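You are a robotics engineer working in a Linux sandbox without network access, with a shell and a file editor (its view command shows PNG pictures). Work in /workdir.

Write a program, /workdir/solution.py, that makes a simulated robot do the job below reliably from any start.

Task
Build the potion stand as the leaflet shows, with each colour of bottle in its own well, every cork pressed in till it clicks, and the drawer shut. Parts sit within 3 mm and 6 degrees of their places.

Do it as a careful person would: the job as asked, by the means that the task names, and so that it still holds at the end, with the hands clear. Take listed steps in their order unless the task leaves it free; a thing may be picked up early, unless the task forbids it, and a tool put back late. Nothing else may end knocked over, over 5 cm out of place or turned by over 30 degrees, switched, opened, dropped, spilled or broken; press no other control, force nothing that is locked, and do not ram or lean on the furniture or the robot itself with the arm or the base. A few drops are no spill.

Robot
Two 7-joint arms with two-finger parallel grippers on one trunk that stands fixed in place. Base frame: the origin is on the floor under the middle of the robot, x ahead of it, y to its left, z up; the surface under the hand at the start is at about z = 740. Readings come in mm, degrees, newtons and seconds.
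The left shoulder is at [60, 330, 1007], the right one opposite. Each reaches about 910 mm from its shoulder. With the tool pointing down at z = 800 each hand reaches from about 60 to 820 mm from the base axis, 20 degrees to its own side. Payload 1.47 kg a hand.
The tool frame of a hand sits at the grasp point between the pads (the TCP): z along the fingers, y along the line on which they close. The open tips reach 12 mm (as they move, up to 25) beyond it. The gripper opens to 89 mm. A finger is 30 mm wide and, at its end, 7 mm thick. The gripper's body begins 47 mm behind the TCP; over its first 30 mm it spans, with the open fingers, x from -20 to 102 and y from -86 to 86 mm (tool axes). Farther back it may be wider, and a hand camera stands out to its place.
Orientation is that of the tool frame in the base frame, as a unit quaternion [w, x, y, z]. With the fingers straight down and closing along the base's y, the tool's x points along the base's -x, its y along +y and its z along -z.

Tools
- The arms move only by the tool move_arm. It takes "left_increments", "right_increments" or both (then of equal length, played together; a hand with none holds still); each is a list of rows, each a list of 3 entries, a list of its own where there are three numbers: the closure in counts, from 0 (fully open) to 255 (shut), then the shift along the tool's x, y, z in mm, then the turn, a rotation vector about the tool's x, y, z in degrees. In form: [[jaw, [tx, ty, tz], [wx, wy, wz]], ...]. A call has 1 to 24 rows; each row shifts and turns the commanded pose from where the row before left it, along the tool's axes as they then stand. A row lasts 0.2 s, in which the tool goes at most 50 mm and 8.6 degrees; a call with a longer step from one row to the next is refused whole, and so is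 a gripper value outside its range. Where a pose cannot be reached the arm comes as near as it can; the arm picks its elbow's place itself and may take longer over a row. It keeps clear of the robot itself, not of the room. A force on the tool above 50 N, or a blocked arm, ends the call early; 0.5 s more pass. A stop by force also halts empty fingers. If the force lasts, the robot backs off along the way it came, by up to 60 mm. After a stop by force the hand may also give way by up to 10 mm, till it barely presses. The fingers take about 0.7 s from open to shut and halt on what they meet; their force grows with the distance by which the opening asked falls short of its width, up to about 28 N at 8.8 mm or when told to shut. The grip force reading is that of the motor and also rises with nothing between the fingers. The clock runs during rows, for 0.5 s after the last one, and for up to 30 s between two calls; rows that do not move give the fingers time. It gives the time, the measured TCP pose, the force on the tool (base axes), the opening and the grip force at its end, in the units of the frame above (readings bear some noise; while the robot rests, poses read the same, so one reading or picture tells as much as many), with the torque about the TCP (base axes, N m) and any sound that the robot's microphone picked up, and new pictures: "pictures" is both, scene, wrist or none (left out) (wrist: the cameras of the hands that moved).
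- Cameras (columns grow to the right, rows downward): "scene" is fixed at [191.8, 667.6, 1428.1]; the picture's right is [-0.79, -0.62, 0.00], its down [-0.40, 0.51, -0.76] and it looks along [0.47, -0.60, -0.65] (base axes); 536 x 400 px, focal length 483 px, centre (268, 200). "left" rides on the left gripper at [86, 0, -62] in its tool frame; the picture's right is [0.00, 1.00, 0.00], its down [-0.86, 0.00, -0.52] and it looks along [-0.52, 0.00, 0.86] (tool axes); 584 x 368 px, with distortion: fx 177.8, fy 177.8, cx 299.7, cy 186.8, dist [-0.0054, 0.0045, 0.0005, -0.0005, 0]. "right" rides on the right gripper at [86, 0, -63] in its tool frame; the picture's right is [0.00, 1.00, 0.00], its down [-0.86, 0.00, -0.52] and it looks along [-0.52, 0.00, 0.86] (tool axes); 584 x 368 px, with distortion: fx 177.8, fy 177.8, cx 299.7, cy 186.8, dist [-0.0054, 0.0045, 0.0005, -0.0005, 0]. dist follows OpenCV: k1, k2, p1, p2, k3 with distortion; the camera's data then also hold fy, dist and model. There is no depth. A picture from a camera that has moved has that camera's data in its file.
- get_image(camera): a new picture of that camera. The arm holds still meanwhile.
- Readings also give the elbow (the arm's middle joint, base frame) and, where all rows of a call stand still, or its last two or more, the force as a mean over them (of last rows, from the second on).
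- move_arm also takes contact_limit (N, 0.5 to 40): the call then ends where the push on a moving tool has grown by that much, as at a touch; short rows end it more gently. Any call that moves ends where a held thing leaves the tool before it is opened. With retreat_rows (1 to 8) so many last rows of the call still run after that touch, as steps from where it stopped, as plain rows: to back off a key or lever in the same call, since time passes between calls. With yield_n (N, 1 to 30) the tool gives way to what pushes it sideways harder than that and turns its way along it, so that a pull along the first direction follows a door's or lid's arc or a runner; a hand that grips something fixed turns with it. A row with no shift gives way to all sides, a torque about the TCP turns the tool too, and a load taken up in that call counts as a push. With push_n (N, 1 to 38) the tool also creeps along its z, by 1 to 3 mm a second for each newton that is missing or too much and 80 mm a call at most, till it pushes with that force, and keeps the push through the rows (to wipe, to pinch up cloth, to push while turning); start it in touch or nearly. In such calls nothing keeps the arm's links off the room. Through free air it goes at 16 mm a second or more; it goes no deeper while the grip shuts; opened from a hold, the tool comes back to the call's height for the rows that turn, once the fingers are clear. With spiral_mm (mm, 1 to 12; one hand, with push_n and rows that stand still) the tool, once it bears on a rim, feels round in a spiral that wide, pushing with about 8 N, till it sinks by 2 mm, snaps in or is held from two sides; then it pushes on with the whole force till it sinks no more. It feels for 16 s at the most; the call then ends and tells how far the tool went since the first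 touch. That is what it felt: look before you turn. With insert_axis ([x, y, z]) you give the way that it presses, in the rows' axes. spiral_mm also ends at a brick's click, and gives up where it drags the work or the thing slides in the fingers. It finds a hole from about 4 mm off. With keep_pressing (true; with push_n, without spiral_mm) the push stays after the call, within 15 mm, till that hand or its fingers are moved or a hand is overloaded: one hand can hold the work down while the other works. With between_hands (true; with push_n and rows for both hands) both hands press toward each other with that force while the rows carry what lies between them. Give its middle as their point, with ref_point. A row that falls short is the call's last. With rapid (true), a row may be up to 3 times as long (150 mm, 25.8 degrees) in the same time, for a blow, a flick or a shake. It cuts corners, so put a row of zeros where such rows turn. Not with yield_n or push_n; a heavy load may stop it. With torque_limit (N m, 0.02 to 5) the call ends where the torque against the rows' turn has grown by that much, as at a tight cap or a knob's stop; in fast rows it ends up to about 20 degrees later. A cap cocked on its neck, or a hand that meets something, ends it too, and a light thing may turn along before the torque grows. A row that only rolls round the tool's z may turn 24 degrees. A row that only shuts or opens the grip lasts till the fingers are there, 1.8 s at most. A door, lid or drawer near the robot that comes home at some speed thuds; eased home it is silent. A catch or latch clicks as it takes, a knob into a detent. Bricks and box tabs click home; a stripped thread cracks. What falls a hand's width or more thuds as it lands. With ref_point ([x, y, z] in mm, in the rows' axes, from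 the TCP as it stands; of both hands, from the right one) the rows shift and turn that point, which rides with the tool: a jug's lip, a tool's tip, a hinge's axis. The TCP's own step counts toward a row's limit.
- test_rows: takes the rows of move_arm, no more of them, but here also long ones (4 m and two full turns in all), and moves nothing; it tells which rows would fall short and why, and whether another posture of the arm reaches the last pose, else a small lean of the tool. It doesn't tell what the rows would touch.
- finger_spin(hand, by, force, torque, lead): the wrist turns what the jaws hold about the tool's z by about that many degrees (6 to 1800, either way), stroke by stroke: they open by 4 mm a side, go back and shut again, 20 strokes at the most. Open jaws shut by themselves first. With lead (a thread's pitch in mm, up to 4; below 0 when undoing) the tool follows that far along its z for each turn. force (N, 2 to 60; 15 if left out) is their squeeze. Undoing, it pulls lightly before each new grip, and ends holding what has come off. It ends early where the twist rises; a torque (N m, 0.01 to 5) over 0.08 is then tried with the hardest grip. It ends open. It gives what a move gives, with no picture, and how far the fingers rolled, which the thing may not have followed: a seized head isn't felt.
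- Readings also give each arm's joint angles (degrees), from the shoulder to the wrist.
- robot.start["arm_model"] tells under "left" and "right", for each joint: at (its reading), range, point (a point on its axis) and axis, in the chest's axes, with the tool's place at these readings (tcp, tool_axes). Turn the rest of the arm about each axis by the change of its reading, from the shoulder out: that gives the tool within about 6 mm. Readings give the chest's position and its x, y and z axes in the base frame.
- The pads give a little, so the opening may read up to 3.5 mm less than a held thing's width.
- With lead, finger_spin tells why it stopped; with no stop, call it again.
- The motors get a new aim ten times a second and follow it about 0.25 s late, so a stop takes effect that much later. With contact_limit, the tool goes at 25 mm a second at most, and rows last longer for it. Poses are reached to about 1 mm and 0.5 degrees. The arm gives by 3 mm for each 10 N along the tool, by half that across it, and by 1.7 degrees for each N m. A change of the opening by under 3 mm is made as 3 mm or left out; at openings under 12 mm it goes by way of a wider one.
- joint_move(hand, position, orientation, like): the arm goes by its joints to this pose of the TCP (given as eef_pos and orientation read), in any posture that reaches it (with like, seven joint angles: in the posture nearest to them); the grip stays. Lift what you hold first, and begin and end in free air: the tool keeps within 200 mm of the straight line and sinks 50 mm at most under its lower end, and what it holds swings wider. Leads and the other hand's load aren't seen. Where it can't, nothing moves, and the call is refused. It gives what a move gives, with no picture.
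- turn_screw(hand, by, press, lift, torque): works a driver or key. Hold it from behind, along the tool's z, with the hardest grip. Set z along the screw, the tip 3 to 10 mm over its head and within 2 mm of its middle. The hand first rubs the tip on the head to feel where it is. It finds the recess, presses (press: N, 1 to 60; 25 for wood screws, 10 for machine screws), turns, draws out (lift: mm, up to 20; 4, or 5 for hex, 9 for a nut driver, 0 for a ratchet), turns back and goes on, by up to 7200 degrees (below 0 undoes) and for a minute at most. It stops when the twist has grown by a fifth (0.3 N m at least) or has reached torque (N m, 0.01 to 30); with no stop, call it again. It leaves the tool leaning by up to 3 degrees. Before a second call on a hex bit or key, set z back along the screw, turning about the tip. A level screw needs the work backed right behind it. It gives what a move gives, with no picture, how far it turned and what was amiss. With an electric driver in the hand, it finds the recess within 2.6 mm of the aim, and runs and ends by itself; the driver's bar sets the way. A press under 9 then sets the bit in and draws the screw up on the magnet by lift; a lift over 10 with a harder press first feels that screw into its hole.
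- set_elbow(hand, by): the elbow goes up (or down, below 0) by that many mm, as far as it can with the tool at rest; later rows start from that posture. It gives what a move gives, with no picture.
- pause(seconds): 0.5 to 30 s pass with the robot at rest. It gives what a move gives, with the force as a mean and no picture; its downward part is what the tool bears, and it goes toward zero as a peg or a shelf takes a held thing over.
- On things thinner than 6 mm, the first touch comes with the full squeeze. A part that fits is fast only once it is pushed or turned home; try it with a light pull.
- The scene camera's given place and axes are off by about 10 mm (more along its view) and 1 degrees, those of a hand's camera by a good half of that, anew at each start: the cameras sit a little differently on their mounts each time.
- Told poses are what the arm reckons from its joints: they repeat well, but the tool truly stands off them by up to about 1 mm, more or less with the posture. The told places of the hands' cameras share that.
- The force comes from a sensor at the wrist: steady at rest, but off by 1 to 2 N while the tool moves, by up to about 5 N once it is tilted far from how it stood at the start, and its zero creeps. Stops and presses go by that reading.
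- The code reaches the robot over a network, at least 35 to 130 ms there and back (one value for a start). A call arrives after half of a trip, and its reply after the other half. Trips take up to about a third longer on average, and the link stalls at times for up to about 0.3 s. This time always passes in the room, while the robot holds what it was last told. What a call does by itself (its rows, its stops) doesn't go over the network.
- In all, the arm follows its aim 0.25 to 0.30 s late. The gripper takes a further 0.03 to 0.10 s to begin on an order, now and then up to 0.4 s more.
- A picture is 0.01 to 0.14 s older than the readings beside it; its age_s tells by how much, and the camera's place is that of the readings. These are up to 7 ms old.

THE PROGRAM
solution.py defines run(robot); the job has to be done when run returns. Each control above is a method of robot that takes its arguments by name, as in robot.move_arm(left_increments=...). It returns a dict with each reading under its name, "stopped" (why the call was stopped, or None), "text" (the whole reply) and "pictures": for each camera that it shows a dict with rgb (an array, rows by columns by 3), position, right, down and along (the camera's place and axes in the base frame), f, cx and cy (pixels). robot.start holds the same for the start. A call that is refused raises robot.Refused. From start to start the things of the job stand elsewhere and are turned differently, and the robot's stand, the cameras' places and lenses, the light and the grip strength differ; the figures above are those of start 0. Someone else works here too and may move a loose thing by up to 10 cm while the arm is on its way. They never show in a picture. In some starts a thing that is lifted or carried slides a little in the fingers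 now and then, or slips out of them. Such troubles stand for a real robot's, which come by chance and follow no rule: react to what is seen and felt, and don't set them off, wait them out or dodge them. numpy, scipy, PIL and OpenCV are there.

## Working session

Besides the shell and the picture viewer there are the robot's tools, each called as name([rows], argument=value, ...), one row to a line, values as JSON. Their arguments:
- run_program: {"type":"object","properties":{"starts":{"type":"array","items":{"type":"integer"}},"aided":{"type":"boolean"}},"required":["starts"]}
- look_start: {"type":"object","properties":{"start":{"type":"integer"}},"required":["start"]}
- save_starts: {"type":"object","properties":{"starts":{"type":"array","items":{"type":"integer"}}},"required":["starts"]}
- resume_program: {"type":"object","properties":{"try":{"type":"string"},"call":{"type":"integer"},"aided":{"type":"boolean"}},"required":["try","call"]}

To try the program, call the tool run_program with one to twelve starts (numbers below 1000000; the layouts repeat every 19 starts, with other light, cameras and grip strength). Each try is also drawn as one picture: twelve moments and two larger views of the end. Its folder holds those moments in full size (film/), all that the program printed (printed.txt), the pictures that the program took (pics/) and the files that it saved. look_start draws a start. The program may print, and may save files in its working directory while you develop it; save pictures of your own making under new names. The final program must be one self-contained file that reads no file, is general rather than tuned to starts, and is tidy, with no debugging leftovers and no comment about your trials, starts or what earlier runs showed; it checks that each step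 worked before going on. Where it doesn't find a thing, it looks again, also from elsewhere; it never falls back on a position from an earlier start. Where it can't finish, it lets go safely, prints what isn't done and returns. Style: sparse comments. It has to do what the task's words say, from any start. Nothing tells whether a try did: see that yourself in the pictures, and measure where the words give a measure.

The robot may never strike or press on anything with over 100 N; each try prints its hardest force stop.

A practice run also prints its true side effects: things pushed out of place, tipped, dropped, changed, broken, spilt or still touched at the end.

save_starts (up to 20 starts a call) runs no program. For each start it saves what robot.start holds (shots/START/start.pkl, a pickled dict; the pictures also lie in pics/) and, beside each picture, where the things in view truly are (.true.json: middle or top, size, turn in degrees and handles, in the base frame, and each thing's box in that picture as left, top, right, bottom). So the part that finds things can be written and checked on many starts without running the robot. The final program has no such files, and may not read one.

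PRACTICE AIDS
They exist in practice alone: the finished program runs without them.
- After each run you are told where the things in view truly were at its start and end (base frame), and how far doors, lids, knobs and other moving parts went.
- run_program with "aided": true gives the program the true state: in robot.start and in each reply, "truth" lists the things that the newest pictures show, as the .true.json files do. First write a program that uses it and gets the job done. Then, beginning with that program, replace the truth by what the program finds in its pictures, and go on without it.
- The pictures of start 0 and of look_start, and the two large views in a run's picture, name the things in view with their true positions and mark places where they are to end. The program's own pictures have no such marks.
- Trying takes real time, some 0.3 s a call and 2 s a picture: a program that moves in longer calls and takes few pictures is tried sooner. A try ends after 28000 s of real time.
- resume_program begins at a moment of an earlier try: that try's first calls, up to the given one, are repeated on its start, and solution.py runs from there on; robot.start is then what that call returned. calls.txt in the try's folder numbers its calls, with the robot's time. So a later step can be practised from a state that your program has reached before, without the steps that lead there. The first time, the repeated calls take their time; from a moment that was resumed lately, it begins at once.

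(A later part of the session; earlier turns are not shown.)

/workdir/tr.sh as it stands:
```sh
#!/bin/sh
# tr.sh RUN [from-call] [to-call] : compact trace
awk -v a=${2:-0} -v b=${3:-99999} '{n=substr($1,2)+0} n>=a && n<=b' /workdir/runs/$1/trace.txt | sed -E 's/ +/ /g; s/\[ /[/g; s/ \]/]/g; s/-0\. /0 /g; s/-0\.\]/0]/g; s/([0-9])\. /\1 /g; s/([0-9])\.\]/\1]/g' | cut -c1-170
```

run_program(starts=[19,21,29,1,5,9,12,16], aided=true)

```text
start 19: the program ran to its end; ended at 1392 s after 945 calls; force stops 0; side effects: none; picture: runs/028_start19/film.png
truly, at the start (base frame, mm): potion stand base middle [675.0, 23.0, 757.0], turned -87.0 degrees; stepped side middle [698.0, 159.0, 830.0], turned 3.0 degrees; stepped side middle [711.0, -110.0, 830.0], turned 3.0 degrees; three-well shelf middle [542.0, -244.0, 760.0], turned -87.0 degrees; two-well shelf middle [617.0, -240.0, 760.0], turned -87.0 degrees; potions sign middle [767.0, -228.0, 766.0], turned -87.0 degrees; herb drawer middle [520.0, -57.0, 762.0], turned 59.0 degrees; potion bottle middle [580.0, 221.0, 769.0], turned 6.0 degrees; potion bottle middle [767.0, 275.0, 769.0], turned -134.0 degrees; potion bottle middle [639.0, 241.0, 769.0], turned -83.0 degrees; potion bottle middle [428.0, 313.0, 751.0], turned 98.0 degrees; potion bottle middle [500.0, 190.0, 769.0], turned 74.0 degrees; cork middle [738.0, 208.0, 753.0], turned 105.0 degrees; cork middle [611.0, 398.0, 747.0], turned 108.0 degrees; cork middle [700.0, 394.0, 748.0], turned 38.0 degrees; cork middle [467.0, 356.0, 753.0], turned -101.0 degrees
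truly, at the end (base frame, mm): potion stand base middle [676.0, 23.0, 757.0], turned -87.0 degrees; stepped side middle [674.0, 85.0, 836.0], turned 3.0 degrees; stepped side middle [680.0, -39.0, 836.0], turned 3.0 degrees; three-well shelf middle [649.0, 22.0, 799.0], turned -87.0 degrees; two-well shelf middle [691.0, 24.0, 839.0], turned 93.0 degrees; potions sign middle [719.0, 25.0, 917.0], turned -87.0 degrees; herb drawer middle [642.0, 21.0, 776.0], turned -87.0 degrees; potion bottle middle [648.0, 58.0, 821.0], turned -90.0 degrees; potion bottle middle [649.0, 21.0, 821.0], turned -128.0 degrees; potion bottle middle [651.0, -14.0, 821.0], turned 21.0 degrees; potion bottle middle [690.0, 44.0, 861.0], turned 43.0 degrees; potion bottle middle [692.0, 4.0, 861.0], turned -2.0 degrees; cork middle [648.0, 58.0, 847.0], turned 142.0 degrees; cork middle [651.0, -14.0, 847.0], turned 180.0 degrees; cork middle [649.0, 21.0, 847.0], turned -163.0 degrees; cork middle [692.0, 4.0, 887.0], turned -166.0 degrees
[0 0s] drops {'two-well shelf': 1, 'yellow bottle': 2, 'cork of the red bottle': 2}
[228 348s] the two-well shelf slipped out of the right hand
[399 615s] the yellow bottle slipped out of the left hand
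[777 1138s] the cork of the red bottle slipped out of the left hand
[945 1392s] not done: []
[945 1392s] real time 1532.83 cpu 155.82

start 21: the program ran to its end; ended at 1213 s after 880 calls; force stops 0; side effects: none; picture: runs/028_start21/film.png
truly, at the start (base frame, mm): potion stand base middle [480.0, -121.0, 757.0], turned -89.0 degrees; stepped side middle [506.0, 15.0, 830.0], turned 1.0 degrees; stepped side middle [513.0, -255.0, 830.0], turned 1.0 degrees; three-well shelf middle [341.0, -384.0, 760.0], turned -89.0 degrees; two-well shelf middle [416.0, -382.0, 760.0], turned -89.0 degrees; potions sign middle [566.0, -374.0, 766.0], turned -89.0 degrees; herb drawer middle [491.0, -375.0, 762.0], turned -89.0 degrees; potion bottle middle [397.0, 12.0, 769.0], turned 151.0 degrees; potion bottle middle [283.0, 161.0, 769.0], turned -64.0 degrees; potion bottle middle [247.0, 22.0, 751.0], turned -91.0 degrees; potion bottle middle [312.0, 267.0, 763.0], turned 169.0 degrees; potion bottle middle [284.0, 220.0, 769.0], turned -146.0 degrees; cork middle [413.0, 223.0, 753.0], turned -11.0 degrees; cork middle [501.0, 169.0, 753.0], turned 61.0 degrees; cork middle [366.0, 117.0, 753.0], turned -151.0 degrees; cork middle [589.0, 141.0, 753.0], turned 46.0 degrees
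truly, at the end (base frame, mm): potion stand base middle [482.0, -120.0, 757.0], turned -89.0 degrees; stepped side middle [481.0, -58.0, 836.0], turned 1.0 degrees; stepped side middle [484.0, -182.0, 836.0], turned 1.0 degrees; three-well shelf middle [454.0, -120.0, 799.0], turned -89.0 degrees; two-well shelf middle [496.0, -120.0, 839.0], turned -89.0 degrees; potions sign middle [525.0, -119.0, 917.0], turned -89.0 degrees; herb drawer middle [448.0, -121.0, 776.0], turned -89.0 degrees; potion bottle middle [454.0, -84.0, 821.0], turned 154.0 degrees; potion bottle middle [455.0, -120.0, 821.0], turned -106.0 degrees; potion bottle middle [456.0, -156.0, 821.0], turned -157.0 degrees; potion bottle middle [496.0, -99.0, 861.0], turned 108.0 degrees; potion bottle middle [497.0, -140.0, 861.0], turned 133.0 degrees; cork middle [456.0, -156.0, 847.0], turned -178.0 degrees; cork middle [496.0, -99.0, 887.0], turned -75.0 degrees; cork middle [497.0, -140.0, 887.0], turned 149.0 degrees; cork middle [455.0, -120.0, 847.0], turned -165.0 degrees
[0 0s] drops {'right side': 1, 'blue bottle': 2, 'cork of the yellow bottle': 3}
[499 691s] the blue bottle slipped out of the right hand
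[571 788s] the cork of the yellow bottle slipped out of the left hand
[880 1213s] not done: []
[880 1213s] real time 1413.2 cpu 161.69

start 29: the program ran to its end; ended at 1322 s after 954 calls; force stops 0; side effects: none; picture: runs/028_start29/film.png
truly, at the start (base frame, mm): potion stand base middle [556.0, 30.0, 757.0], turned -89.0 degrees; stepped side middle [583.0, 165.0, 830.0], turned 1.0 degrees; stepped side middle [588.0, -105.0, 830.0], turned 1.0 degrees; three-well shelf middle [416.0, -233.0, 760.0], turned -89.0 degrees; two-well shelf middle [491.0, -232.0, 760.0], turned -89.0 degrees; potions sign middle [641.0, -224.0, 766.0], turned -89.0 degrees; herb drawer middle [566.0, -225.0, 762.0], turned -89.0 degrees; potion bottle middle [587.0, 372.0, 769.0], turned -11.0 degrees; potion bottle middle [645.0, 271.0, 769.0], turned 101.0 degrees; potion bottle middle [317.0, 255.0, 751.0], turned 92.0 degrees; potion bottle middle [573.0, 206.0, 769.0], turned -154.0 degrees; potion bottle middle [677.0, 312.0, 769.0], turned 167.0 degrees; cork middle [351.0, 295.0, 753.0], turned -83.0 degrees; cork middle [444.0, 176.0, 753.0], turned 26.0 degrees; cork middle [539.0, 373.0, 753.0], turned -73.0 degrees; cork middle [608.0, 314.0, 753.0], turned -48.0 degrees
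truly, at the end (base frame, mm): potion stand base middle [557.0, 30.0, 757.0], turned -89.0 degrees; stepped side middle [556.0, 92.0, 836.0], turned 1.0 degrees; stepped side middle [558.0, -32.0, 836.0], turned 1.0 degrees; three-well shelf middle [530.0, 29.0, 799.0], turned -89.0 degrees; two-well shelf middle [571.0, 30.0, 839.0], turned -89.0 degrees; potions sign middle [600.0, 30.0, 917.0], turned 91.0 degrees; herb drawer middle [523.0, 29.0, 776.0], turned -89.0 degrees; potion bottle middle [529.0, 65.0, 821.0], turned -89.0 degrees; potion bottle middle [530.0, 29.0, 821.0], turned 12.0 degrees; potion bottle middle [531.0, -7.0, 821.0], turned -27.0 degrees; potion bottle middle [571.0, 49.0, 861.0], turned -70.0 degrees; potion bottle middle [572.0, 9.0, 861.0], turned -171.0 degrees; cork middle [571.0, 49.0, 887.0], turned -145.0 degrees; cork middle [572.0, 9.0, 887.0], turned -170.0 degrees; cork middle [530.0, 29.0, 847.0], turned -144.0 degrees; cork middle [529.0, 65.0, 847.0], turned -48.0 degrees
[0 0s] drops {'sign': 2, 'green bottle': 2, 'cork of the red bottle': 1}
[254 349s] the sign slipped out of the right hand
[457 641s] the green bottle isn't where it was
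[489 689s] the green bottle slipped out of the left hand
[838 1164s] the cork of the red bottle slipped out of the left hand
[954 1322s] not done: []
[954 1322s] real time 1497.73 cpu 169.2

start 1: the program ran to its end; ended at 1913 s after 1256 calls; force stops 0; side effects: none; picture: runs/028_start1/film.png
truly, at the start (base frame, mm): potion stand base middle [578.0, -104.0, 757.0], turned -88.0 degrees; stepped side middle [603.0, 32.0, 830.0], turned 2.0 degrees; stepped side middle [612.0, -238.0, 830.0], turned 2.0 degrees; three-well shelf middle [442.0, -369.0, 760.0], turned -88.0 degrees; two-well shelf middle [517.0, -366.0, 760.0], turned -88.0 degrees; potions sign middle [667.0, -356.0, 766.0], turned -88.0 degrees; herb drawer middle [592.0, -358.0, 762.0], turned -88.0 degrees; potion bottle middle [643.0, 208.0, 769.0], turned 179.0 degrees; potion bottle middle [538.0, 78.0, 769.0], turned -100.0 degrees; potion bottle middle [375.0, 215.0, 769.0], turned 54.0 degrees; potion bottle middle [550.0, 239.0, 769.0], turned 75.0 degrees; potion bottle middle [389.0, 54.0, 769.0], turned -112.0 degrees; cork middle [448.0, 163.0, 753.0], turned 129.0 degrees; cork middle [479.0, 3.0, 753.0], turned -4.0 degrees; cork middle [354.0, 263.0, 747.0], turned -66.0 degrees; cork middle [501.0, 136.0, 753.0], turned 77.0 degrees
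truly, at the end (base frame, mm): potion stand base middle [579.0, -103.0, 757.0], turned -88.0 degrees; stepped side middle [577.0, -41.0, 836.0], turned 2.0 degrees; stepped side middle [581.0, -165.0, 836.0], turned 2.0 degrees; three-well shelf middle [552.0, -103.0, 799.0], turned -88.0 degrees; two-well shelf middle [593.0, -102.0, 839.0], turned -88.0 degrees; potions sign middle [622.0, -101.0, 917.0], turned -88.0 degrees; herb drawer middle [545.0, -104.0, 776.0], turned -88.0 degrees; potion bottle middle [551.0, -67.0, 821.0], turned -159.0 degrees; potion bottle middle [552.0, -103.0, 821.0], turned -175.0 degrees; potion bottle middle [553.0, -139.0, 821.0], turned 6.0 degrees; potion bottle middle [593.0, -81.0, 861.0], turned 160.0 degrees; potion bottle middle [473.0, 18.0, 757.0], turned 108.0 degrees; cork middle [552.0, -103.0, 847.0], turned 167.0 degrees; cork middle [551.0, -67.0, 847.0], turned -3.0 degrees; cork middle [553.0, -139.0, 847.0], turned 174.0 degrees; cork middle [593.0, -81.0, 887.0], turned 162.0 degrees
[0 0s] drops {'sign': 2, 'pink bottle': 3, 'cork of the blue bottle': 1}
[262 393s] the sign slipped out of the right hand
[429 640s] the pink bottle slipped out of the right hand
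[595 888s] the pink bottle isn't to be found
[720 1098s] the pink bottle isn't to be found
[845 1309s] the pink bottle isn't to be found
[1050 1621s] the fingers missed the cork of the green bottle
[1184 1808s] the cork of the blue bottle slipped out of the left hand
[1256 1913s] not done: ['pink bottle', 'cork of the pink bottle']
[1256 1913s] real time 1969.56 cpu 301.05

start 5: the program ran to its end; ended at 1411 s after 984 calls; force stops 0; side effects: none; picture: runs/028_start5/film.png
truly, at the start (base frame, mm): potion stand base middle [529.0, 72.0, 757.0], turned -91.0 degrees; stepped side middle [561.0, 207.0, 830.0], turned -1.0 degrees; stepped side middle [556.0, -63.0, 830.0], turned -1.0 degrees; three-well shelf middle [378.0, -185.0, 760.0], turned -91.0 degrees; two-well shelf middle [453.0, -186.0, 760.0], turned -91.0 degrees; potions sign middle [603.0, -184.0, 766.0], turned -91.0 degrees; herb drawer middle [520.0, -143.0, 762.0], turned -95.0 degrees; potion bottle middle [453.0, 195.0, 769.0], turned -25.0 degrees; potion bottle middle [414.0, 283.0, 769.0], turned -132.0 degrees; potion bottle middle [542.0, 335.0, 769.0], turned 174.0 degrees; potion bottle middle [567.0, 389.0, 769.0], turned -99.0 degrees; potion bottle middle [376.0, 427.0, 769.0], turned -162.0 degrees; cork middle [338.0, 257.0, 753.0], turned 35.0 degrees; cork middle [497.0, 249.0, 753.0], turned -14.0 degrees; cork middle [638.0, 390.0, 754.0], turned -85.0 degrees; cork middle [578.0, 442.0, 750.0], turned 69.0 degrees
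truly, at the end (base frame, mm): potion stand base middle [531.0, 72.0, 757.0], turned -91.0 degrees; stepped side middle [533.0, 133.0, 836.0], turned -1.0 degrees; stepped side middle [530.0, 9.0, 836.0], turned -1.0 degrees; three-well shelf middle [504.0, 72.0, 799.0], turned -91.0 degrees; two-well shelf middle [546.0, 71.0, 839.0], turned -91.0 degrees; potions sign middle [574.0, 70.0, 917.0], turned -91.0 degrees; herb drawer middle [497.0, 72.0, 776.0], turned -91.0 degrees; potion bottle middle [505.0, 107.0, 821.0], turned -106.0 degrees; potion bottle middle [504.0, 71.0, 821.0], turned 67.0 degrees; potion bottle middle [503.0, 35.0, 821.0], turned 144.0 degrees; potion bottle middle [547.0, 91.0, 861.0], turned -30.0 degrees; potion bottle middle [546.0, 51.0, 861.0], turned 0.0 degrees; cork middle [505.0, 107.0, 847.0], turned -167.0 degrees; cork middle [547.0, 91.0, 887.0], turned -146.0 degrees; cork middle [504.0, 71.0, 847.0], turned -126.0 degrees; cork middle [503.0, 35.0, 847.0], turned -67.0 degrees
[0 0s] drops {'sign': 2, 'yellow bottle': 2, 'cork of the blue bottle': 3}
[282 405s] the sign slipped out of the right hand
[320 469s] the fingers missed the sign
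[451 682s] the yellow bottle slipped out of the left hand
[914 1314s] the cork of the blue bottle slipped out of the left hand
[984 1411s] not done: []
[984 1411s] real time 1592.0 cpu 205.98

start 9: the program ran to its end; ended at 2260 s after 1559 calls; force stops 0; side effects: none; picture: runs/028_start9/film.png
truly, at the start (base frame, mm): potion stand base middle [495.0, -17.0, 757.0], turned -90.0 degrees; stepped side middle [524.0, 118.0, 830.0], turned 0.0 degrees; stepped side middle [525.0, -152.0, 830.0], turned 0.0 degrees; three-well shelf middle [351.0, -278.0, 760.0], turned -90.0 degrees; two-well shelf middle [426.0, -278.0, 760.0], turned -90.0 degrees; potions sign middle [576.0, -272.0, 766.0], turned -90.0 degrees; herb drawer middle [501.0, -272.0, 762.0], turned -90.0 degrees; potion bottle middle [648.0, 222.0, 769.0], turned 20.0 degrees; potion bottle middle [471.0, 309.0, 769.0], turned 60.0 degrees; potion bottle middle [567.0, 294.0, 769.0], turned -143.0 degrees; potion bottle middle [486.0, 224.0, 769.0], turned 166.0 degrees; potion bottle middle [305.0, 315.0, 769.0], turned -166.0 degrees; cork middle [540.0, 364.0, 747.0], turned 60.0 degrees; cork middle [448.0, 131.0, 753.0], turned 14.0 degrees; cork middle [563.0, 147.0, 753.0], turned -158.0 degrees; cork middle [336.0, 186.0, 753.0], turned 159.0 degrees
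truly, at the end (base frame, mm): potion stand base middle [496.0, -17.0, 757.0], turned -90.0 degrees; stepped side middle [497.0, 45.0, 836.0], turned 0.0 degrees; stepped side middle [497.0, -79.0, 836.0], turned 0.0 degrees; three-well shelf middle [469.0, -17.0, 799.0], turned 90.0 degrees; two-well shelf middle [511.0, -17.0, 839.0], turned -90.0 degrees; potions sign middle [539.0, -17.0, 917.0], turned -90.0 degrees; herb drawer middle [462.0, -17.0, 776.0], turned -90.0 degrees; potion bottle middle [470.0, 19.0, 821.0], turned 79.0 degrees; potion bottle middle [470.0, -17.0, 821.0], turned -59.0 degrees; potion bottle middle [509.0, 88.0, 758.0], turned 88.0 degrees; potion bottle middle [511.0, 3.0, 861.0], turned -72.0 degrees; potion bottle middle [511.0, -36.0, 861.0], turned 94.0 degrees; cork middle [470.0, -17.0, 847.0], turned -160.0 degrees; cork middle [511.0, -36.0, 887.0], turned 174.0 degrees; cork middle [470.0, 19.0, 847.0], turned -100.0 degrees; cork middle [603.0, 39.0, 754.0], turned -161.0 degrees
[0 0s] drops {'three-well shelf': 2, 'blue bottle': 3, 'cork of the red bottle': 3}
[118 188s] the left side slipped out of the right hand
[301 445s] the three-well shelf slipped out of the right hand
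[456 680s] the cork of the pink bottle isn't where it was
[749 1092s] the blue bottle isn't where it was
[764 1111s] the blue bottle isn't where it was
[793 1154s] the blue bottle slipped out of the left hand
[1287 1863s] the cork of the green bottle doesn't sit right
[1362 1973s] the cork of the green bottle isn't where it was
[1446 2092s] the cork of the red bottle slipped out of the left hand
[1451 2096s] no grip for the cork of the red bottle
[1559 2260s] not done: ['blue bottle', 'cork of the blue bottle']
[1559 2260s] real time 2247.72 cpu 278.71

start 12: the program ran to its end; ended at 1724 s after 1187 calls; force stops 1, the hardest at 50 N; side effects: none; picture: runs/028_start12/film.png
truly, at the start (base frame, mm): potion stand base middle [625.0, -13.0, 757.0], turned -88.0 degrees; stepped side middle [651.0, 123.0, 830.0], turned 2.0 degrees; stepped side middle [660.0, -147.0, 830.0], turned 2.0 degrees; three-well shelf middle [489.0, -278.0, 760.0], turned -88.0 degrees; two-well shelf middle [564.0, -275.0, 760.0], turned -88.0 degrees; potions sign middle [714.0, -265.0, 766.0], turned -88.0 degrees; herb drawer middle [639.0, -268.0, 762.0], turned -88.0 degrees; potion bottle middle [545.0, 151.0, 769.0], turned 117.0 degrees; potion bottle middle [767.0, 254.0, 769.0], turned 0.0 degrees; potion bottle middle [485.0, 184.0, 769.0], turned -69.0 degrees; potion bottle middle [380.0, 316.0, 752.0], turned 87.0 degrees; potion bottle middle [495.0, 329.0, 769.0], turned -176.0 degrees; cork middle [428.0, 133.0, 753.0], turned -74.0 degrees; cork middle [503.0, 264.0, 753.0], turned -11.0 degrees; cork middle [545.0, 312.0, 754.0], turned -83.0 degrees; cork middle [464.0, 258.0, 753.0], turned -35.0 degrees
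truly, at the end (base frame, mm): potion stand base middle [628.0, -14.0, 757.0], turned -88.0 degrees; stepped side middle [625.0, 49.0, 836.0], turned 2.0 degrees; stepped side middle [630.0, -75.0, 836.0], turned 2.0 degrees; three-well shelf middle [600.0, -14.0, 799.0], turned -88.0 degrees; two-well shelf middle [642.0, -13.0, 839.0], turned -88.0 degrees; potions sign middle [670.0, -12.0, 917.0], turned -88.0 degrees; herb drawer middle [593.0, -15.0, 776.0], turned -88.0 degrees; potion bottle middle [575.0, 102.0, 758.0], turned -127.0 degrees; potion bottle middle [600.0, -14.0, 821.0], turned 1.0 degrees; potion bottle middle [602.0, -50.0, 821.0], turned -102.0 degrees; potion bottle middle [641.0, 7.0, 861.0], turned -8.0 degrees; potion bottle middle [642.0, -32.0, 861.0], turned -76.0 degrees; cork middle [642.0, -32.0, 887.0], turned -166.0 degrees; cork middle [641.0, 7.0, 887.0], turned 167.0 degrees; cork middle [602.0, -50.0, 847.0], turned -169.0 degrees; cork middle [600.0, -14.0, 847.0], turned 117.0 degrees
[0 0s] drops {'left side': 2, 'red bottle': 3, 'cork of the red bottle': 1}
[116 187s] the left side slipped out of the left hand
[471 679s] the pink bottle isn't where it was
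[585 838s] the red bottle slipped out of the left hand
[1187 1724s] not done: ['red bottle', 'cork of the red bottle']
[1187 1724s] real time 1850.52 cpu 183.61

start 16: the program ran to its end; ended at 1392 s after 952 calls; force stops 0; side effects: none; picture: runs/028_start16/film.png
truly, at the start (base frame, mm): potion stand base middle [537.0, -118.0, 757.0], turned -91.0 degrees; stepped side middle [569.0, 17.0, 830.0], turned -1.0 degrees; stepped side middle [565.0, -253.0, 830.0], turned -1.0 degrees; three-well shelf middle [389.0, -376.0, 760.0], turned -91.0 degrees; two-well shelf middle [464.0, -377.0, 760.0], turned -91.0 degrees; potions sign middle [614.0, -374.0, 766.0], turned -91.0 degrees; herb drawer middle [546.0, -418.0, 762.0], turned 104.0 degrees; potion bottle middle [455.0, 49.0, 769.0], turned -14.0 degrees; potion bottle middle [309.0, 95.0, 751.0], turned 90.0 degrees; potion bottle middle [490.0, 230.0, 769.0], turned -69.0 degrees; potion bottle middle [398.0, 280.0, 751.0], turned 4.0 degrees; potion bottle middle [603.0, 150.0, 769.0], turned 175.0 degrees; cork middle [498.0, 134.0, 753.0], turned 109.0 degrees; cork middle [348.0, 118.0, 753.0], turned 59.0 degrees; cork middle [426.0, 211.0, 753.0], turned 35.0 degrees; cork middle [439.0, 11.0, 753.0], turned 88.0 degrees
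truly, at the end (base frame, mm): potion stand base middle [539.0, -117.0, 757.0], turned -91.0 degrees; stepped side middle [540.0, -55.0, 836.0], turned -1.0 degrees; stepped side middle [538.0, -179.0, 836.0], turned -1.0 degrees; three-well shelf middle [512.0, -116.0, 799.0], turned -91.0 degrees; two-well shelf middle [554.0, -117.0, 839.0], turned -91.0 degrees; potions sign middle [582.0, -117.0, 917.0], turned 89.0 degrees; herb drawer middle [505.0, -116.0, 776.0], turned -91.0 degrees; potion bottle middle [512.0, -80.0, 821.0], turned -41.0 degrees; potion bottle middle [512.0, -116.0, 821.0], turned -106.0 degrees; potion bottle middle [512.0, -152.0, 821.0], turned 63.0 degrees; potion bottle middle [554.0, -97.0, 861.0], turned -161.0 degrees; potion bottle middle [554.0, -137.0, 861.0], turned -144.0 degrees; cork middle [512.0, -116.0, 847.0], turned 163.0 degrees; cork middle [554.0, -97.0, 887.0], turned 161.0 degrees; cork middle [554.0, -137.0, 887.0], turned 24.0 degrees; cork middle [512.0, -152.0, 847.0], turned 75.0 degrees
[0 0s] drops {'sign': 2, 'blue bottle': 2, 'cork of the blue bottle': 2}
[255 374s] the sign slipped out of the right hand
[567 836s] the blue bottle slipped out of the right hand
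[887 1293s] the cork of the blue bottle slipped out of the left hand
[952 1392s] not done: []
[952 1392s] real time 1549.5 cpu 171.8
```

```bash
cd /workdir && ./tr.sh 028_start1 425 850 | grep -v -E "part|peck|measure|watch" | head -40; echo; ./tr.sh 028_start12 580 860 | grep -v -E "part|peck|measure|watch|press" | head -70
```

```text
[426 636s] DROP pink bottle [436.6 33.3 849.4]
[429 640s] TROUBLE the pink bottle slipped out of the right hand
[595 888s] hunt [458.8 9.8 737.5] [0 0.2 1] 0.35 261.18 -inf
[595 888s] TROUBLE the pink bottle isn't to be found
[720 1098s] hunt [449.9 11 759.4] [1 0.3 -0.1] 0.57 255.56 -inf
[720 1098s] TROUBLE the pink bottle isn't to be found
[845 1309s] hunt [450.1 11.4 759.4] [1 0.2 -0.1] 0.6 256.25 -inf
[845 1309s] TROUBLE the pink bottle isn't to be found
[845 1309s] pick green bottle r tilt20 az57 cam-0.3 room8.0 +16

[580 831s] insert l tilt45 az-38 cam0.7 room1.6 +9
[582 835s] DROP red bottle [535.5 88.9 835.4]
[585 838s] TROUBLE the red bottle slipped out of the left hand
[596 853s] found red bottle [555.8 93.8 760.2] [1 -0.1 -0.1] 0.72
[596 853s] drag red bottle l tilt0 az0 cam0.0 room8.0 +2 [573.1 91.2 770] [-31.8 31.8 0] 22.15
[604 865s] confirm 0.71 76 [0.2 0.4 -0.1 0 0.2 -0.6]
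[620 892s] found red bottle [557.1 102.7 759.8] [1 0 -0.1] 0.67
[620 892s] drag red bottle l tilt0 az0 cam0.0 room8.0 +2 [574.6 103.2 769.9] [-39 22.5 0] 15.71
[628 904s] confirm 0.79 55 [0 0.1 -0.1 0 0.2 0.1]
[647 936s] found red bottle [556.7 109.5 757.5] [1 -0.2 0] 0.72
[647 936s] drag red bottle l tilt0 az0 cam0.0 room8.0 +2 [573.9 106 768.1] [-39 22.5 0] 26.75
[655 949s] confirm 0.76 59 [-0.6 -0.3 0 0 0 -0.4]
[675 985s] found red bottle [558.4 114.4 757.4] [0.9 -0.4 0] 0.72
[675 985s] drag red bottle l tilt0 az0 cam0.0 room8.0 +2 [574.8 108.1 768] [-39 22.5 0] 28.64
[683 998s] confirm 0.72 65 [-0.5 -0.3 0 0 0.1 -0.7]
[699 1025s] found red bottle [557.4 115.5 760.2] [0.9 -0.5 0] 0.71
[699 1025s] drag red bottle l tilt0 az0 cam0.0 room8.0 +2 [572.6 106.6 770.6] [-39 22.5 0] 26.05
[705 1034s] confirm 0.7 75 [0.9 -0.1 -0.2 0.1 0.1 1.3]
[722 1061s] found red bottle [557.4 114.9 759] [0.9 -0.3 0] 0.71
[722 1061s] drag red bottle l tilt0 az0 cam0.0 room8.0 +2 [573.9 108.8 769.9] [-39 22.5 0] 27.78
[730 1073s] confirm 0.72 65 [-0.1 0.2 -0.1 0.1 0.4 0]
[746 1098s] found red bottle [557 115.2 759.2] [0.9 -0.4 -0.1] 0.73
[746 1098s] drag red bottle l tilt0 az0 cam0.0 room8.0 +2 [573 108 769.5] [-39 22.5 0] 26.57
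[754 1110s] confirm 0.71 72 [-0.3 0.1 0 0 0 0.1]
[770 1137s] found red bottle [556.9 115.7 759.9] [0.8 -0.6 0] 0.7
[770 1137s] drag red bottle l tilt0 az0 cam0.0 room8.0 +2 [571.4 105.7 770.3] [-31.8 31.8 0] 27.85
[773 1141s] confirm 0.75 62 [0.5 -0.3 -0.1 0.1 0.2 0.5]
[793 1173s] found red bottle [558.1 115.8 756.3] [0.8 -0.6 0] 0.7
[793 1173s] drag red bottle l tilt0 az0 cam0.0 room8.0 +2 [572.6 105.8 767.7] [-31.8 31.8 0] 26.64
[801 1186s] confirm 0.59 73 [0.1 0 0 0.1 0.2 -1.9]
[815 1208s] found red bottle [557.4 115.8 755.9] [0.7 -0.7 0] 0.67
[815 1208s] drag red bottle l tilt0 az0 cam0.0 room8.0 +2 [570.6 104.1 767.4] [-31.8 31.8 0] 30.0
[820 1216s] confirm 0.71 76 [-0.9 0.3 0.1 0 0 0.6]
[837 1242s] found red bottle [556.9 115.6 758.1] [0.9 -0.5 0] 0.72
[837 1242s] drag red bottle l tilt0 az0 cam0.0 room8.0 +2 [571.9 106.5 769.2] [-31.8 31.8 0] 26.75
[845 1254s] confirm 0.71 74 [-0.2 -0.3 0 0.3 0.4 0.4]
```

```bash
cd /workdir && ./tr.sh 028_start9 100 200 | grep -v -E "part|peck|watch" | head -30; echo;  ./tr.sh 028_start9 735 1560 | grep -v -E "part|peck|measure|watch|press" | head -130
```

```text
[105 173s] confirm 0.82 194 [0.6 -0.3 0.3 0.2 0.2 0.6]
[108 177s] closed 5.9 5.7 [-0.2 0.3 0 0.1 -0.1 0] [-0.3 0.8 0.1]
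[109 178s] insert r tilt25 az0 cam-0.4 room8.0 +9
[115 183s] measure 0.8 457 0.58 270 [0.9 -0.4 0.1 0 0.1 0] [4.4 -0.4 20.8 -0.1 8 0.3]
[118 188s] TROUBLE the left side slipped out of the right hand
[146 227s] hunt [488.3 56.8 765.4] [0 1 0.1] 0.74 773.36 223.0
[146 227s] found left side [488.3 56.8 765.4] [0 1 0.1] 0.74
[146 227s] pick left side l tilt5 az80 cam-0.1 room8.0 +16
[155 255s] confirm 0.74 210 [-0.6 1.7 -0.4 0 -0.4 0]
[158 259s] closed 15.2 14.6 [0.4 -0.1 -0.1 0.1 -0.2 0.1] [-0.1 0 -0.1]
[159 261s] hand over l tilt70 az-131 cam-0.9 room8.0 +9 r tilt42 az115 cam0.6 room8.0 +12 True
[172 277s] held 0.58 [0.1 8.6 0.2 3.6 0.2 -0.5]
[175 282s] closed 5.9 5.7 [0 0.2 0 0.1 -0.1 0.1] [0.4 0.8 -0.1]
[177 284s] insert r tilt50 az0 cam0.8 room7.1 +9
[177 284s] roam right False False
[190 303s] measure 0.81 302 0.7 272 [-0.2 1.3 0.2 0 0 0] [-1.1 0.1 0.2 0 0.1 -0.1]
[194 306s] measure 0.84 286 0.67 279 [0 0.3 0.4 0 0 0] [-1.9 -0.3 0.7 0.1 0.5 -0.1]

[739 1079s] short [0]
[743 1084s] sits red bottle [-0.2 0.3 0 0.3 -0.1 -0.1]
[743 1084s] pick blue bottle l tilt45 az-82 cam0.7 room8.0 +16
[749 1092s] confirm 0.47 82 [-0.2 0.2 -0.1 -0.2 0 -0.2]
[749 1092s] confirm 0.46 82 [-0.1 0.5 0 -0.1 0 0.2]
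[749 1092s] TROUBLE the blue bottle isn't where it was
[761 1108s] found blue bottle [481.6 252.5 746.1] [0 0 1] 0.59
[761 1108s] pick blue bottle l tilt43 az81 cam0.7 room8.0 +16
[764 1111s] confirm 0.41 79 [-0.1 1.8 0 -0.1 -0.1 0.2]
[764 1111s] confirm 0.42 81 [-0.2 1.8 0 0.1 -0.1 -0.5]
[764 1111s] TROUBLE the blue bottle isn't where it was
[778 1130s] found blue bottle [484.8 253.2 747.7] [-0.1 0 1] 0.56
[778 1130s] pick blue bottle l tilt45 az-95 cam0.7 room8.0 +16
[781 1134s] confirm 0.48 81 [-0.2 0.9 0 -0.3 0.4 -1.1]
[784 1138s] closed 24.2 23.2 [0.5 0 0 -0.1 -0.2 -0.1] [-0.7 -0.4 0.9]
[785 1140s] insert l tilt45 az40 cam0.7 room1.3 +9
[788 1144s] roam left False False
[788 1144s] roam left True 4
[790 1150s] DROP blue bottle [487 100.4 1395.9]
[793 1154s] TROUBLE the blue bottle slipped out of the left hand
[821 1194s] found blue bottle [524.9 86.6 757.4] [-1 -0.3 0] 0.54
[821 1194s] drag blue bottle l tilt45 az-100 cam0.0 room8.0 +2 [507.9 82 768.5] [45 0 0] 0.87
[825 1200s] confirm 0.61 70 [0.4 -0.2 0.3 -0.1 0.2 0]
[846 1232s] found blue bottle [526 88.7 760.2] [-1 -0.3 0] 0.73
[846 1232s] drag blue bottle l tilt45 az-100 cam-0.7 room8.0 +2 [509 84.1 770.8] [45 0 0] 2.92
[851 1239s] confirm 0.68 45 [-1 -0.3 0.1 0 0.1 0.6]
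[870 1268s] found blue bottle [526.3 88.6 760.6] [-1 -0.2 0] 0.74
[870 1268s] drag blue bottle l tilt45 az-100 cam-0.7 room8.0 +2 [509.2 84.9 771.2] [45 0 0] 4.9
[875 1275s] confirm 0.69 44 [-1.2 0.2 0 0 0 0.5]
[894 1303s] found blue bottle [526.7 88 759] [-1 -0.2 0] 0.7
[894 1303s] drag blue bottle l tilt45 az-100 cam-0.7 room8.0 +2 [509.5 84.7 769.4] [45 0 0] 4.85
[899 1310s] confirm 0.65 43 [-1.7 -1.5 0.6 -0.1 0.5 0.3]
[918 1338s] found blue bottle [526.7 85.1 757.3] [-1 -0.1 0] 0.64
[918 1338s] drag blue bottle l tilt45 az-100 cam0.0 room8.0 +2 [509.2 83.9 768.7] [45 0 0] 5.07
[921 1342s] confirm 0.62 72 [0.5 -0.4 0.2 0 0.1 1]
[942 1374s] found blue bottle [527.4 86.6 758.1] [-1 -0.1 0] 0.64
[942 1374s] drag blue bottle l tilt45 az-100 cam0.0 room8.0 +2 [510 84.4 768.8] [45 0 0] 5.0
[945 1378s] confirm 0.54 73 [-0.4 -0.6 0.2 0 0.3 -1.2]
[966 1409s] found blue bottle [527.7 86.3 758.3] [-1 -0.1 0] 0.66
[966 1409s] drag blue bottle l tilt45 az-100 cam-0.7 room8.0 +2 [510.2 85.4 769.6] [45 0 0] 6.77
[971 1416s] confirm 0.66 35 [-1.2 -1 0.4 0 0 0.6]
[990 1444s] found blue bottle [528.7 83.1 756] [-1 0 0] 0.63
[990 1444s] drag blue bottle l tilt45 az-100 cam0.0 room8.0 +2 [511.1 83.4 767] [45 0 0] 5.33
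[993 1448s] confirm 0.55 74 [0.9 0.4 0.3 0 0.4 2.1]
[1014 1479s] found blue bottle [529.4 87.4 759.6] [-1 0 0] 0.69
[1014 1479s] drag blue bottle l tilt25 az-100 cam-0.4 room8.0 +2 [511.9 87.3 770.8] [45 0 0] 9.17
[1018 1485s] confirm 0.72 48 [-0.7 -0.5 0 0 -0.1 1]
[1038 1515s] found blue bottle [530 86.9 759.6] [-1 0 0] 0.67
[1038 1515s] drag blue bottle l tilt25 az-100 cam-0.4 room8.0 +2 [512.5 87 770.6] [45 0 0] 8.94
[1042 1521s] confirm 0.74 47 [-0.5 0.1 0 0 0 1.7]
[1062 1550s] found blue bottle [530.4 87.9 760.5] [-1 0 0] 0.73
[1062 1550s] drag blue bottle l tilt25 az-100 cam-0.4 room8.0 +2 [512.8 87.9 771.4] [45 0 0] 9.03
[1066 1556s] confirm 0.73 48 [-0.5 0.2 0 0 0 1.4]
[1086 1586s] found blue bottle [531.1 87.4 759] [-1 0 0] 0.66
[1086 1586s] pick cork of the yellow bottle l tilt45 az-135 cam0.7 room1.6 +16
[1097 1604s] confirm 0.63 33 [-1.2 0.2 0 0.1 -0.1 -1.6]
[1100 1608s] closed 14.8 14.6 [0.1 0.1 -0.3 -0.2 0 0.1] [-0.3 -0.4 0.2]
[1101 1609s] insert l tilt45 az20 cam-0.7 room6.4 +9
[1128 1643s] short [-2.5]
[1130 1647s] shove l tilt0 az-124 cam-0.0 room7.5 +2
[1140 1662s] touch [0.1 -0.5 2.3] [-0.6 -0.4 1.4] []
[1150 1672s] pick cork of the pink bottle r tilt45 az15 cam0.7 room1.6 +16
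[1151 1674s] roam right False False
[1161 1692s] confirm 0.57 35 [-0.3 3.5 -0.1 0 0 -0.6]
[1164 1696s] closed 14.4 14.6 [0.8 -0.1 -0.4 0.1 -0.1 -0.1] [-0.6 0.6 0.1]
[1165 1698s] insert r tilt45 az-20 cam-0.7 room5.1 +9
[1167 1699s] REFUSED right 2 [67.3 37.1 4.2 101.5 103.9 -39.3 -63.2] [62.9 27.1 3 105.7 65.7 -14.6 -68.8]
[1193 1730s] short [-0.9]
[1195 1734s] shove r tilt0 az-117 cam0.0 room7.5 +2
[1201 1742s] touch [0.1 0.1 2.6] [-0.6 0.8 0.6] []
[1212 1753s] pick cork of the green bottle l tilt30 az158 cam-0.5 room1.9 +16
[1213 1756s] roam left False False
[1224 1772s] confirm 0.59 33 [-1.3 1.8 0.2 0 -0.1 -0.5]
[1227 1776s] closed 14.8 14.6 [0 0.1 0.3 0.2 -0.1 0.1] [-0.5 -0.6 0.5]
[1228 1778s] insert l tilt60 az20 cam0.9 room8.0 +9
[1251 1808s] short [-4.1]
[1253 1812s] shove r tilt0 az-55 cam-0.0 room8.0 +2
[1278 1850s] sits cork of the green bottle [-4.8 -0.2 0.7 5.8 0.9 -0.1]
[1287 1863s] TROUBLE the cork of the green bottle doesn't sit right
[1357 1964s] found cork of the blue bottle [608.7 35.9 753.9] [-0.9 -0.4 0] 0.57
[1357 1964s] pick cork of the green bottle l tilt45 az60 cam0.7 room1.3 +16
[1362 1973s] confirm 0.43 34 [-0.5 0.4 0 -0.1 0 -0.4]
[1362 1973s] confirm 0.47 34 [-0.7 1 0 0 0 0.6]
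[1362 1973s] TROUBLE the cork of the green bottle isn't where it was
[1370 1981s] found cork of the red bottle [541.9 363.4 747.2] [-0.4 -0.9 0] 0.5
[1370 1981s] pick cork of the green bottle l tilt30 az65 cam-0.5 room1.1 +9
[1377 1992s] confirm 0.56 33 [-0.5 1.2 0.1 0 0 -5.3]
[1380 1996s] closed 14.8 14.6 [-0.5 0.5 0.3 0 0 0.1] [-0.6 -0.8 0.8]
[1381 1998s] insert l tilt60 az20 cam0.9 room8.0 +9
[1406 2031s] short [-1.3]
[1408 2035s] shove r tilt0 az-56 cam-0.0 room8.0 +2
[1418 2051s] touch [1.2 -0.2 3.6] [-1.2 0.2 0.7] []
[1428 2061s] pick cork of the red bottle l tilt0 az-161 cam0.0 room1.8 +16
[1433 2071s] confirm 0.56 29 [-0.9 -0.3 0 0 0 2.4]
[1436 2076s] closed 20.7 20.7 [0.4 0.4 0.5 0.3 -0.2 -0.2] [-0.6 -1 0.9]
[1437 2077s] set down l tilt0 az-0 cam0.0 room1.9 +9 [410.2 121.7 752.9]
[1443 2088s] DROP cork of the red bottle [516 131 894.5]
[1446 2092s] TROUBLE the cork of the red bottle slipped out of the left hand
[1451 2096s] found cork of the blue bottle [503.9 161.5 752] [-0.5 -0.9 0] 0.58
[1451 2096s] TROUBLE no grip for the cork of the red bottle
[1451 2096s] roam right False False
[1460 2110s] found cork of the blue bottle [602.6 40 752.3] [0.3 -0.9 0] 0.67
[1460 2110s] pick cork of the red bottle l tilt0 az60 cam0.0 room1.0 +16
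[1465 2121s] confirm 0.64 42 [-0.9 0.3 0 0 0 2]
[1468 2125s] closed 14.4 14.6 [-0.1 0 -0.2 -0.1 0.1 -0.2] [-0.8 -0.7 0.9]
[1469 2127s] set down l tilt0 az-0 cam0.0 room1.9 +9 [410.2 121.7 752.9]
[1492 2159s] found cork of the blue bottle [410.1 120.3 752.9] [-1 0.1 0] 0.61
[1492 2159s] pick cork of the red bottle r tilt45 az-3 cam0.7 room1.8 +16
[1496 2167s] roam right False False
[1496 2167s] roam right True 4
[1505 2184s] confirm 0.68 33 [1.5 1.5 0 0 0.1 -0.4]
[1508 2188s] closed 14.8 14.6 [-0.2 -0.1 -0.5 0.1 0 -0.1] [-1.2 0.5 0.3]
[1509 2190s] insert r tilt45 az-20 cam-0.7 room8.0 +9
[1534 2223s] short [-1.5]
[1536 2227s] shove l tilt0 az-166 cam0.0 room8.0 +2
[1546 2244s] touch [0.7 -0.5 2.5] [-0.8 -0.9 1.4] []
```

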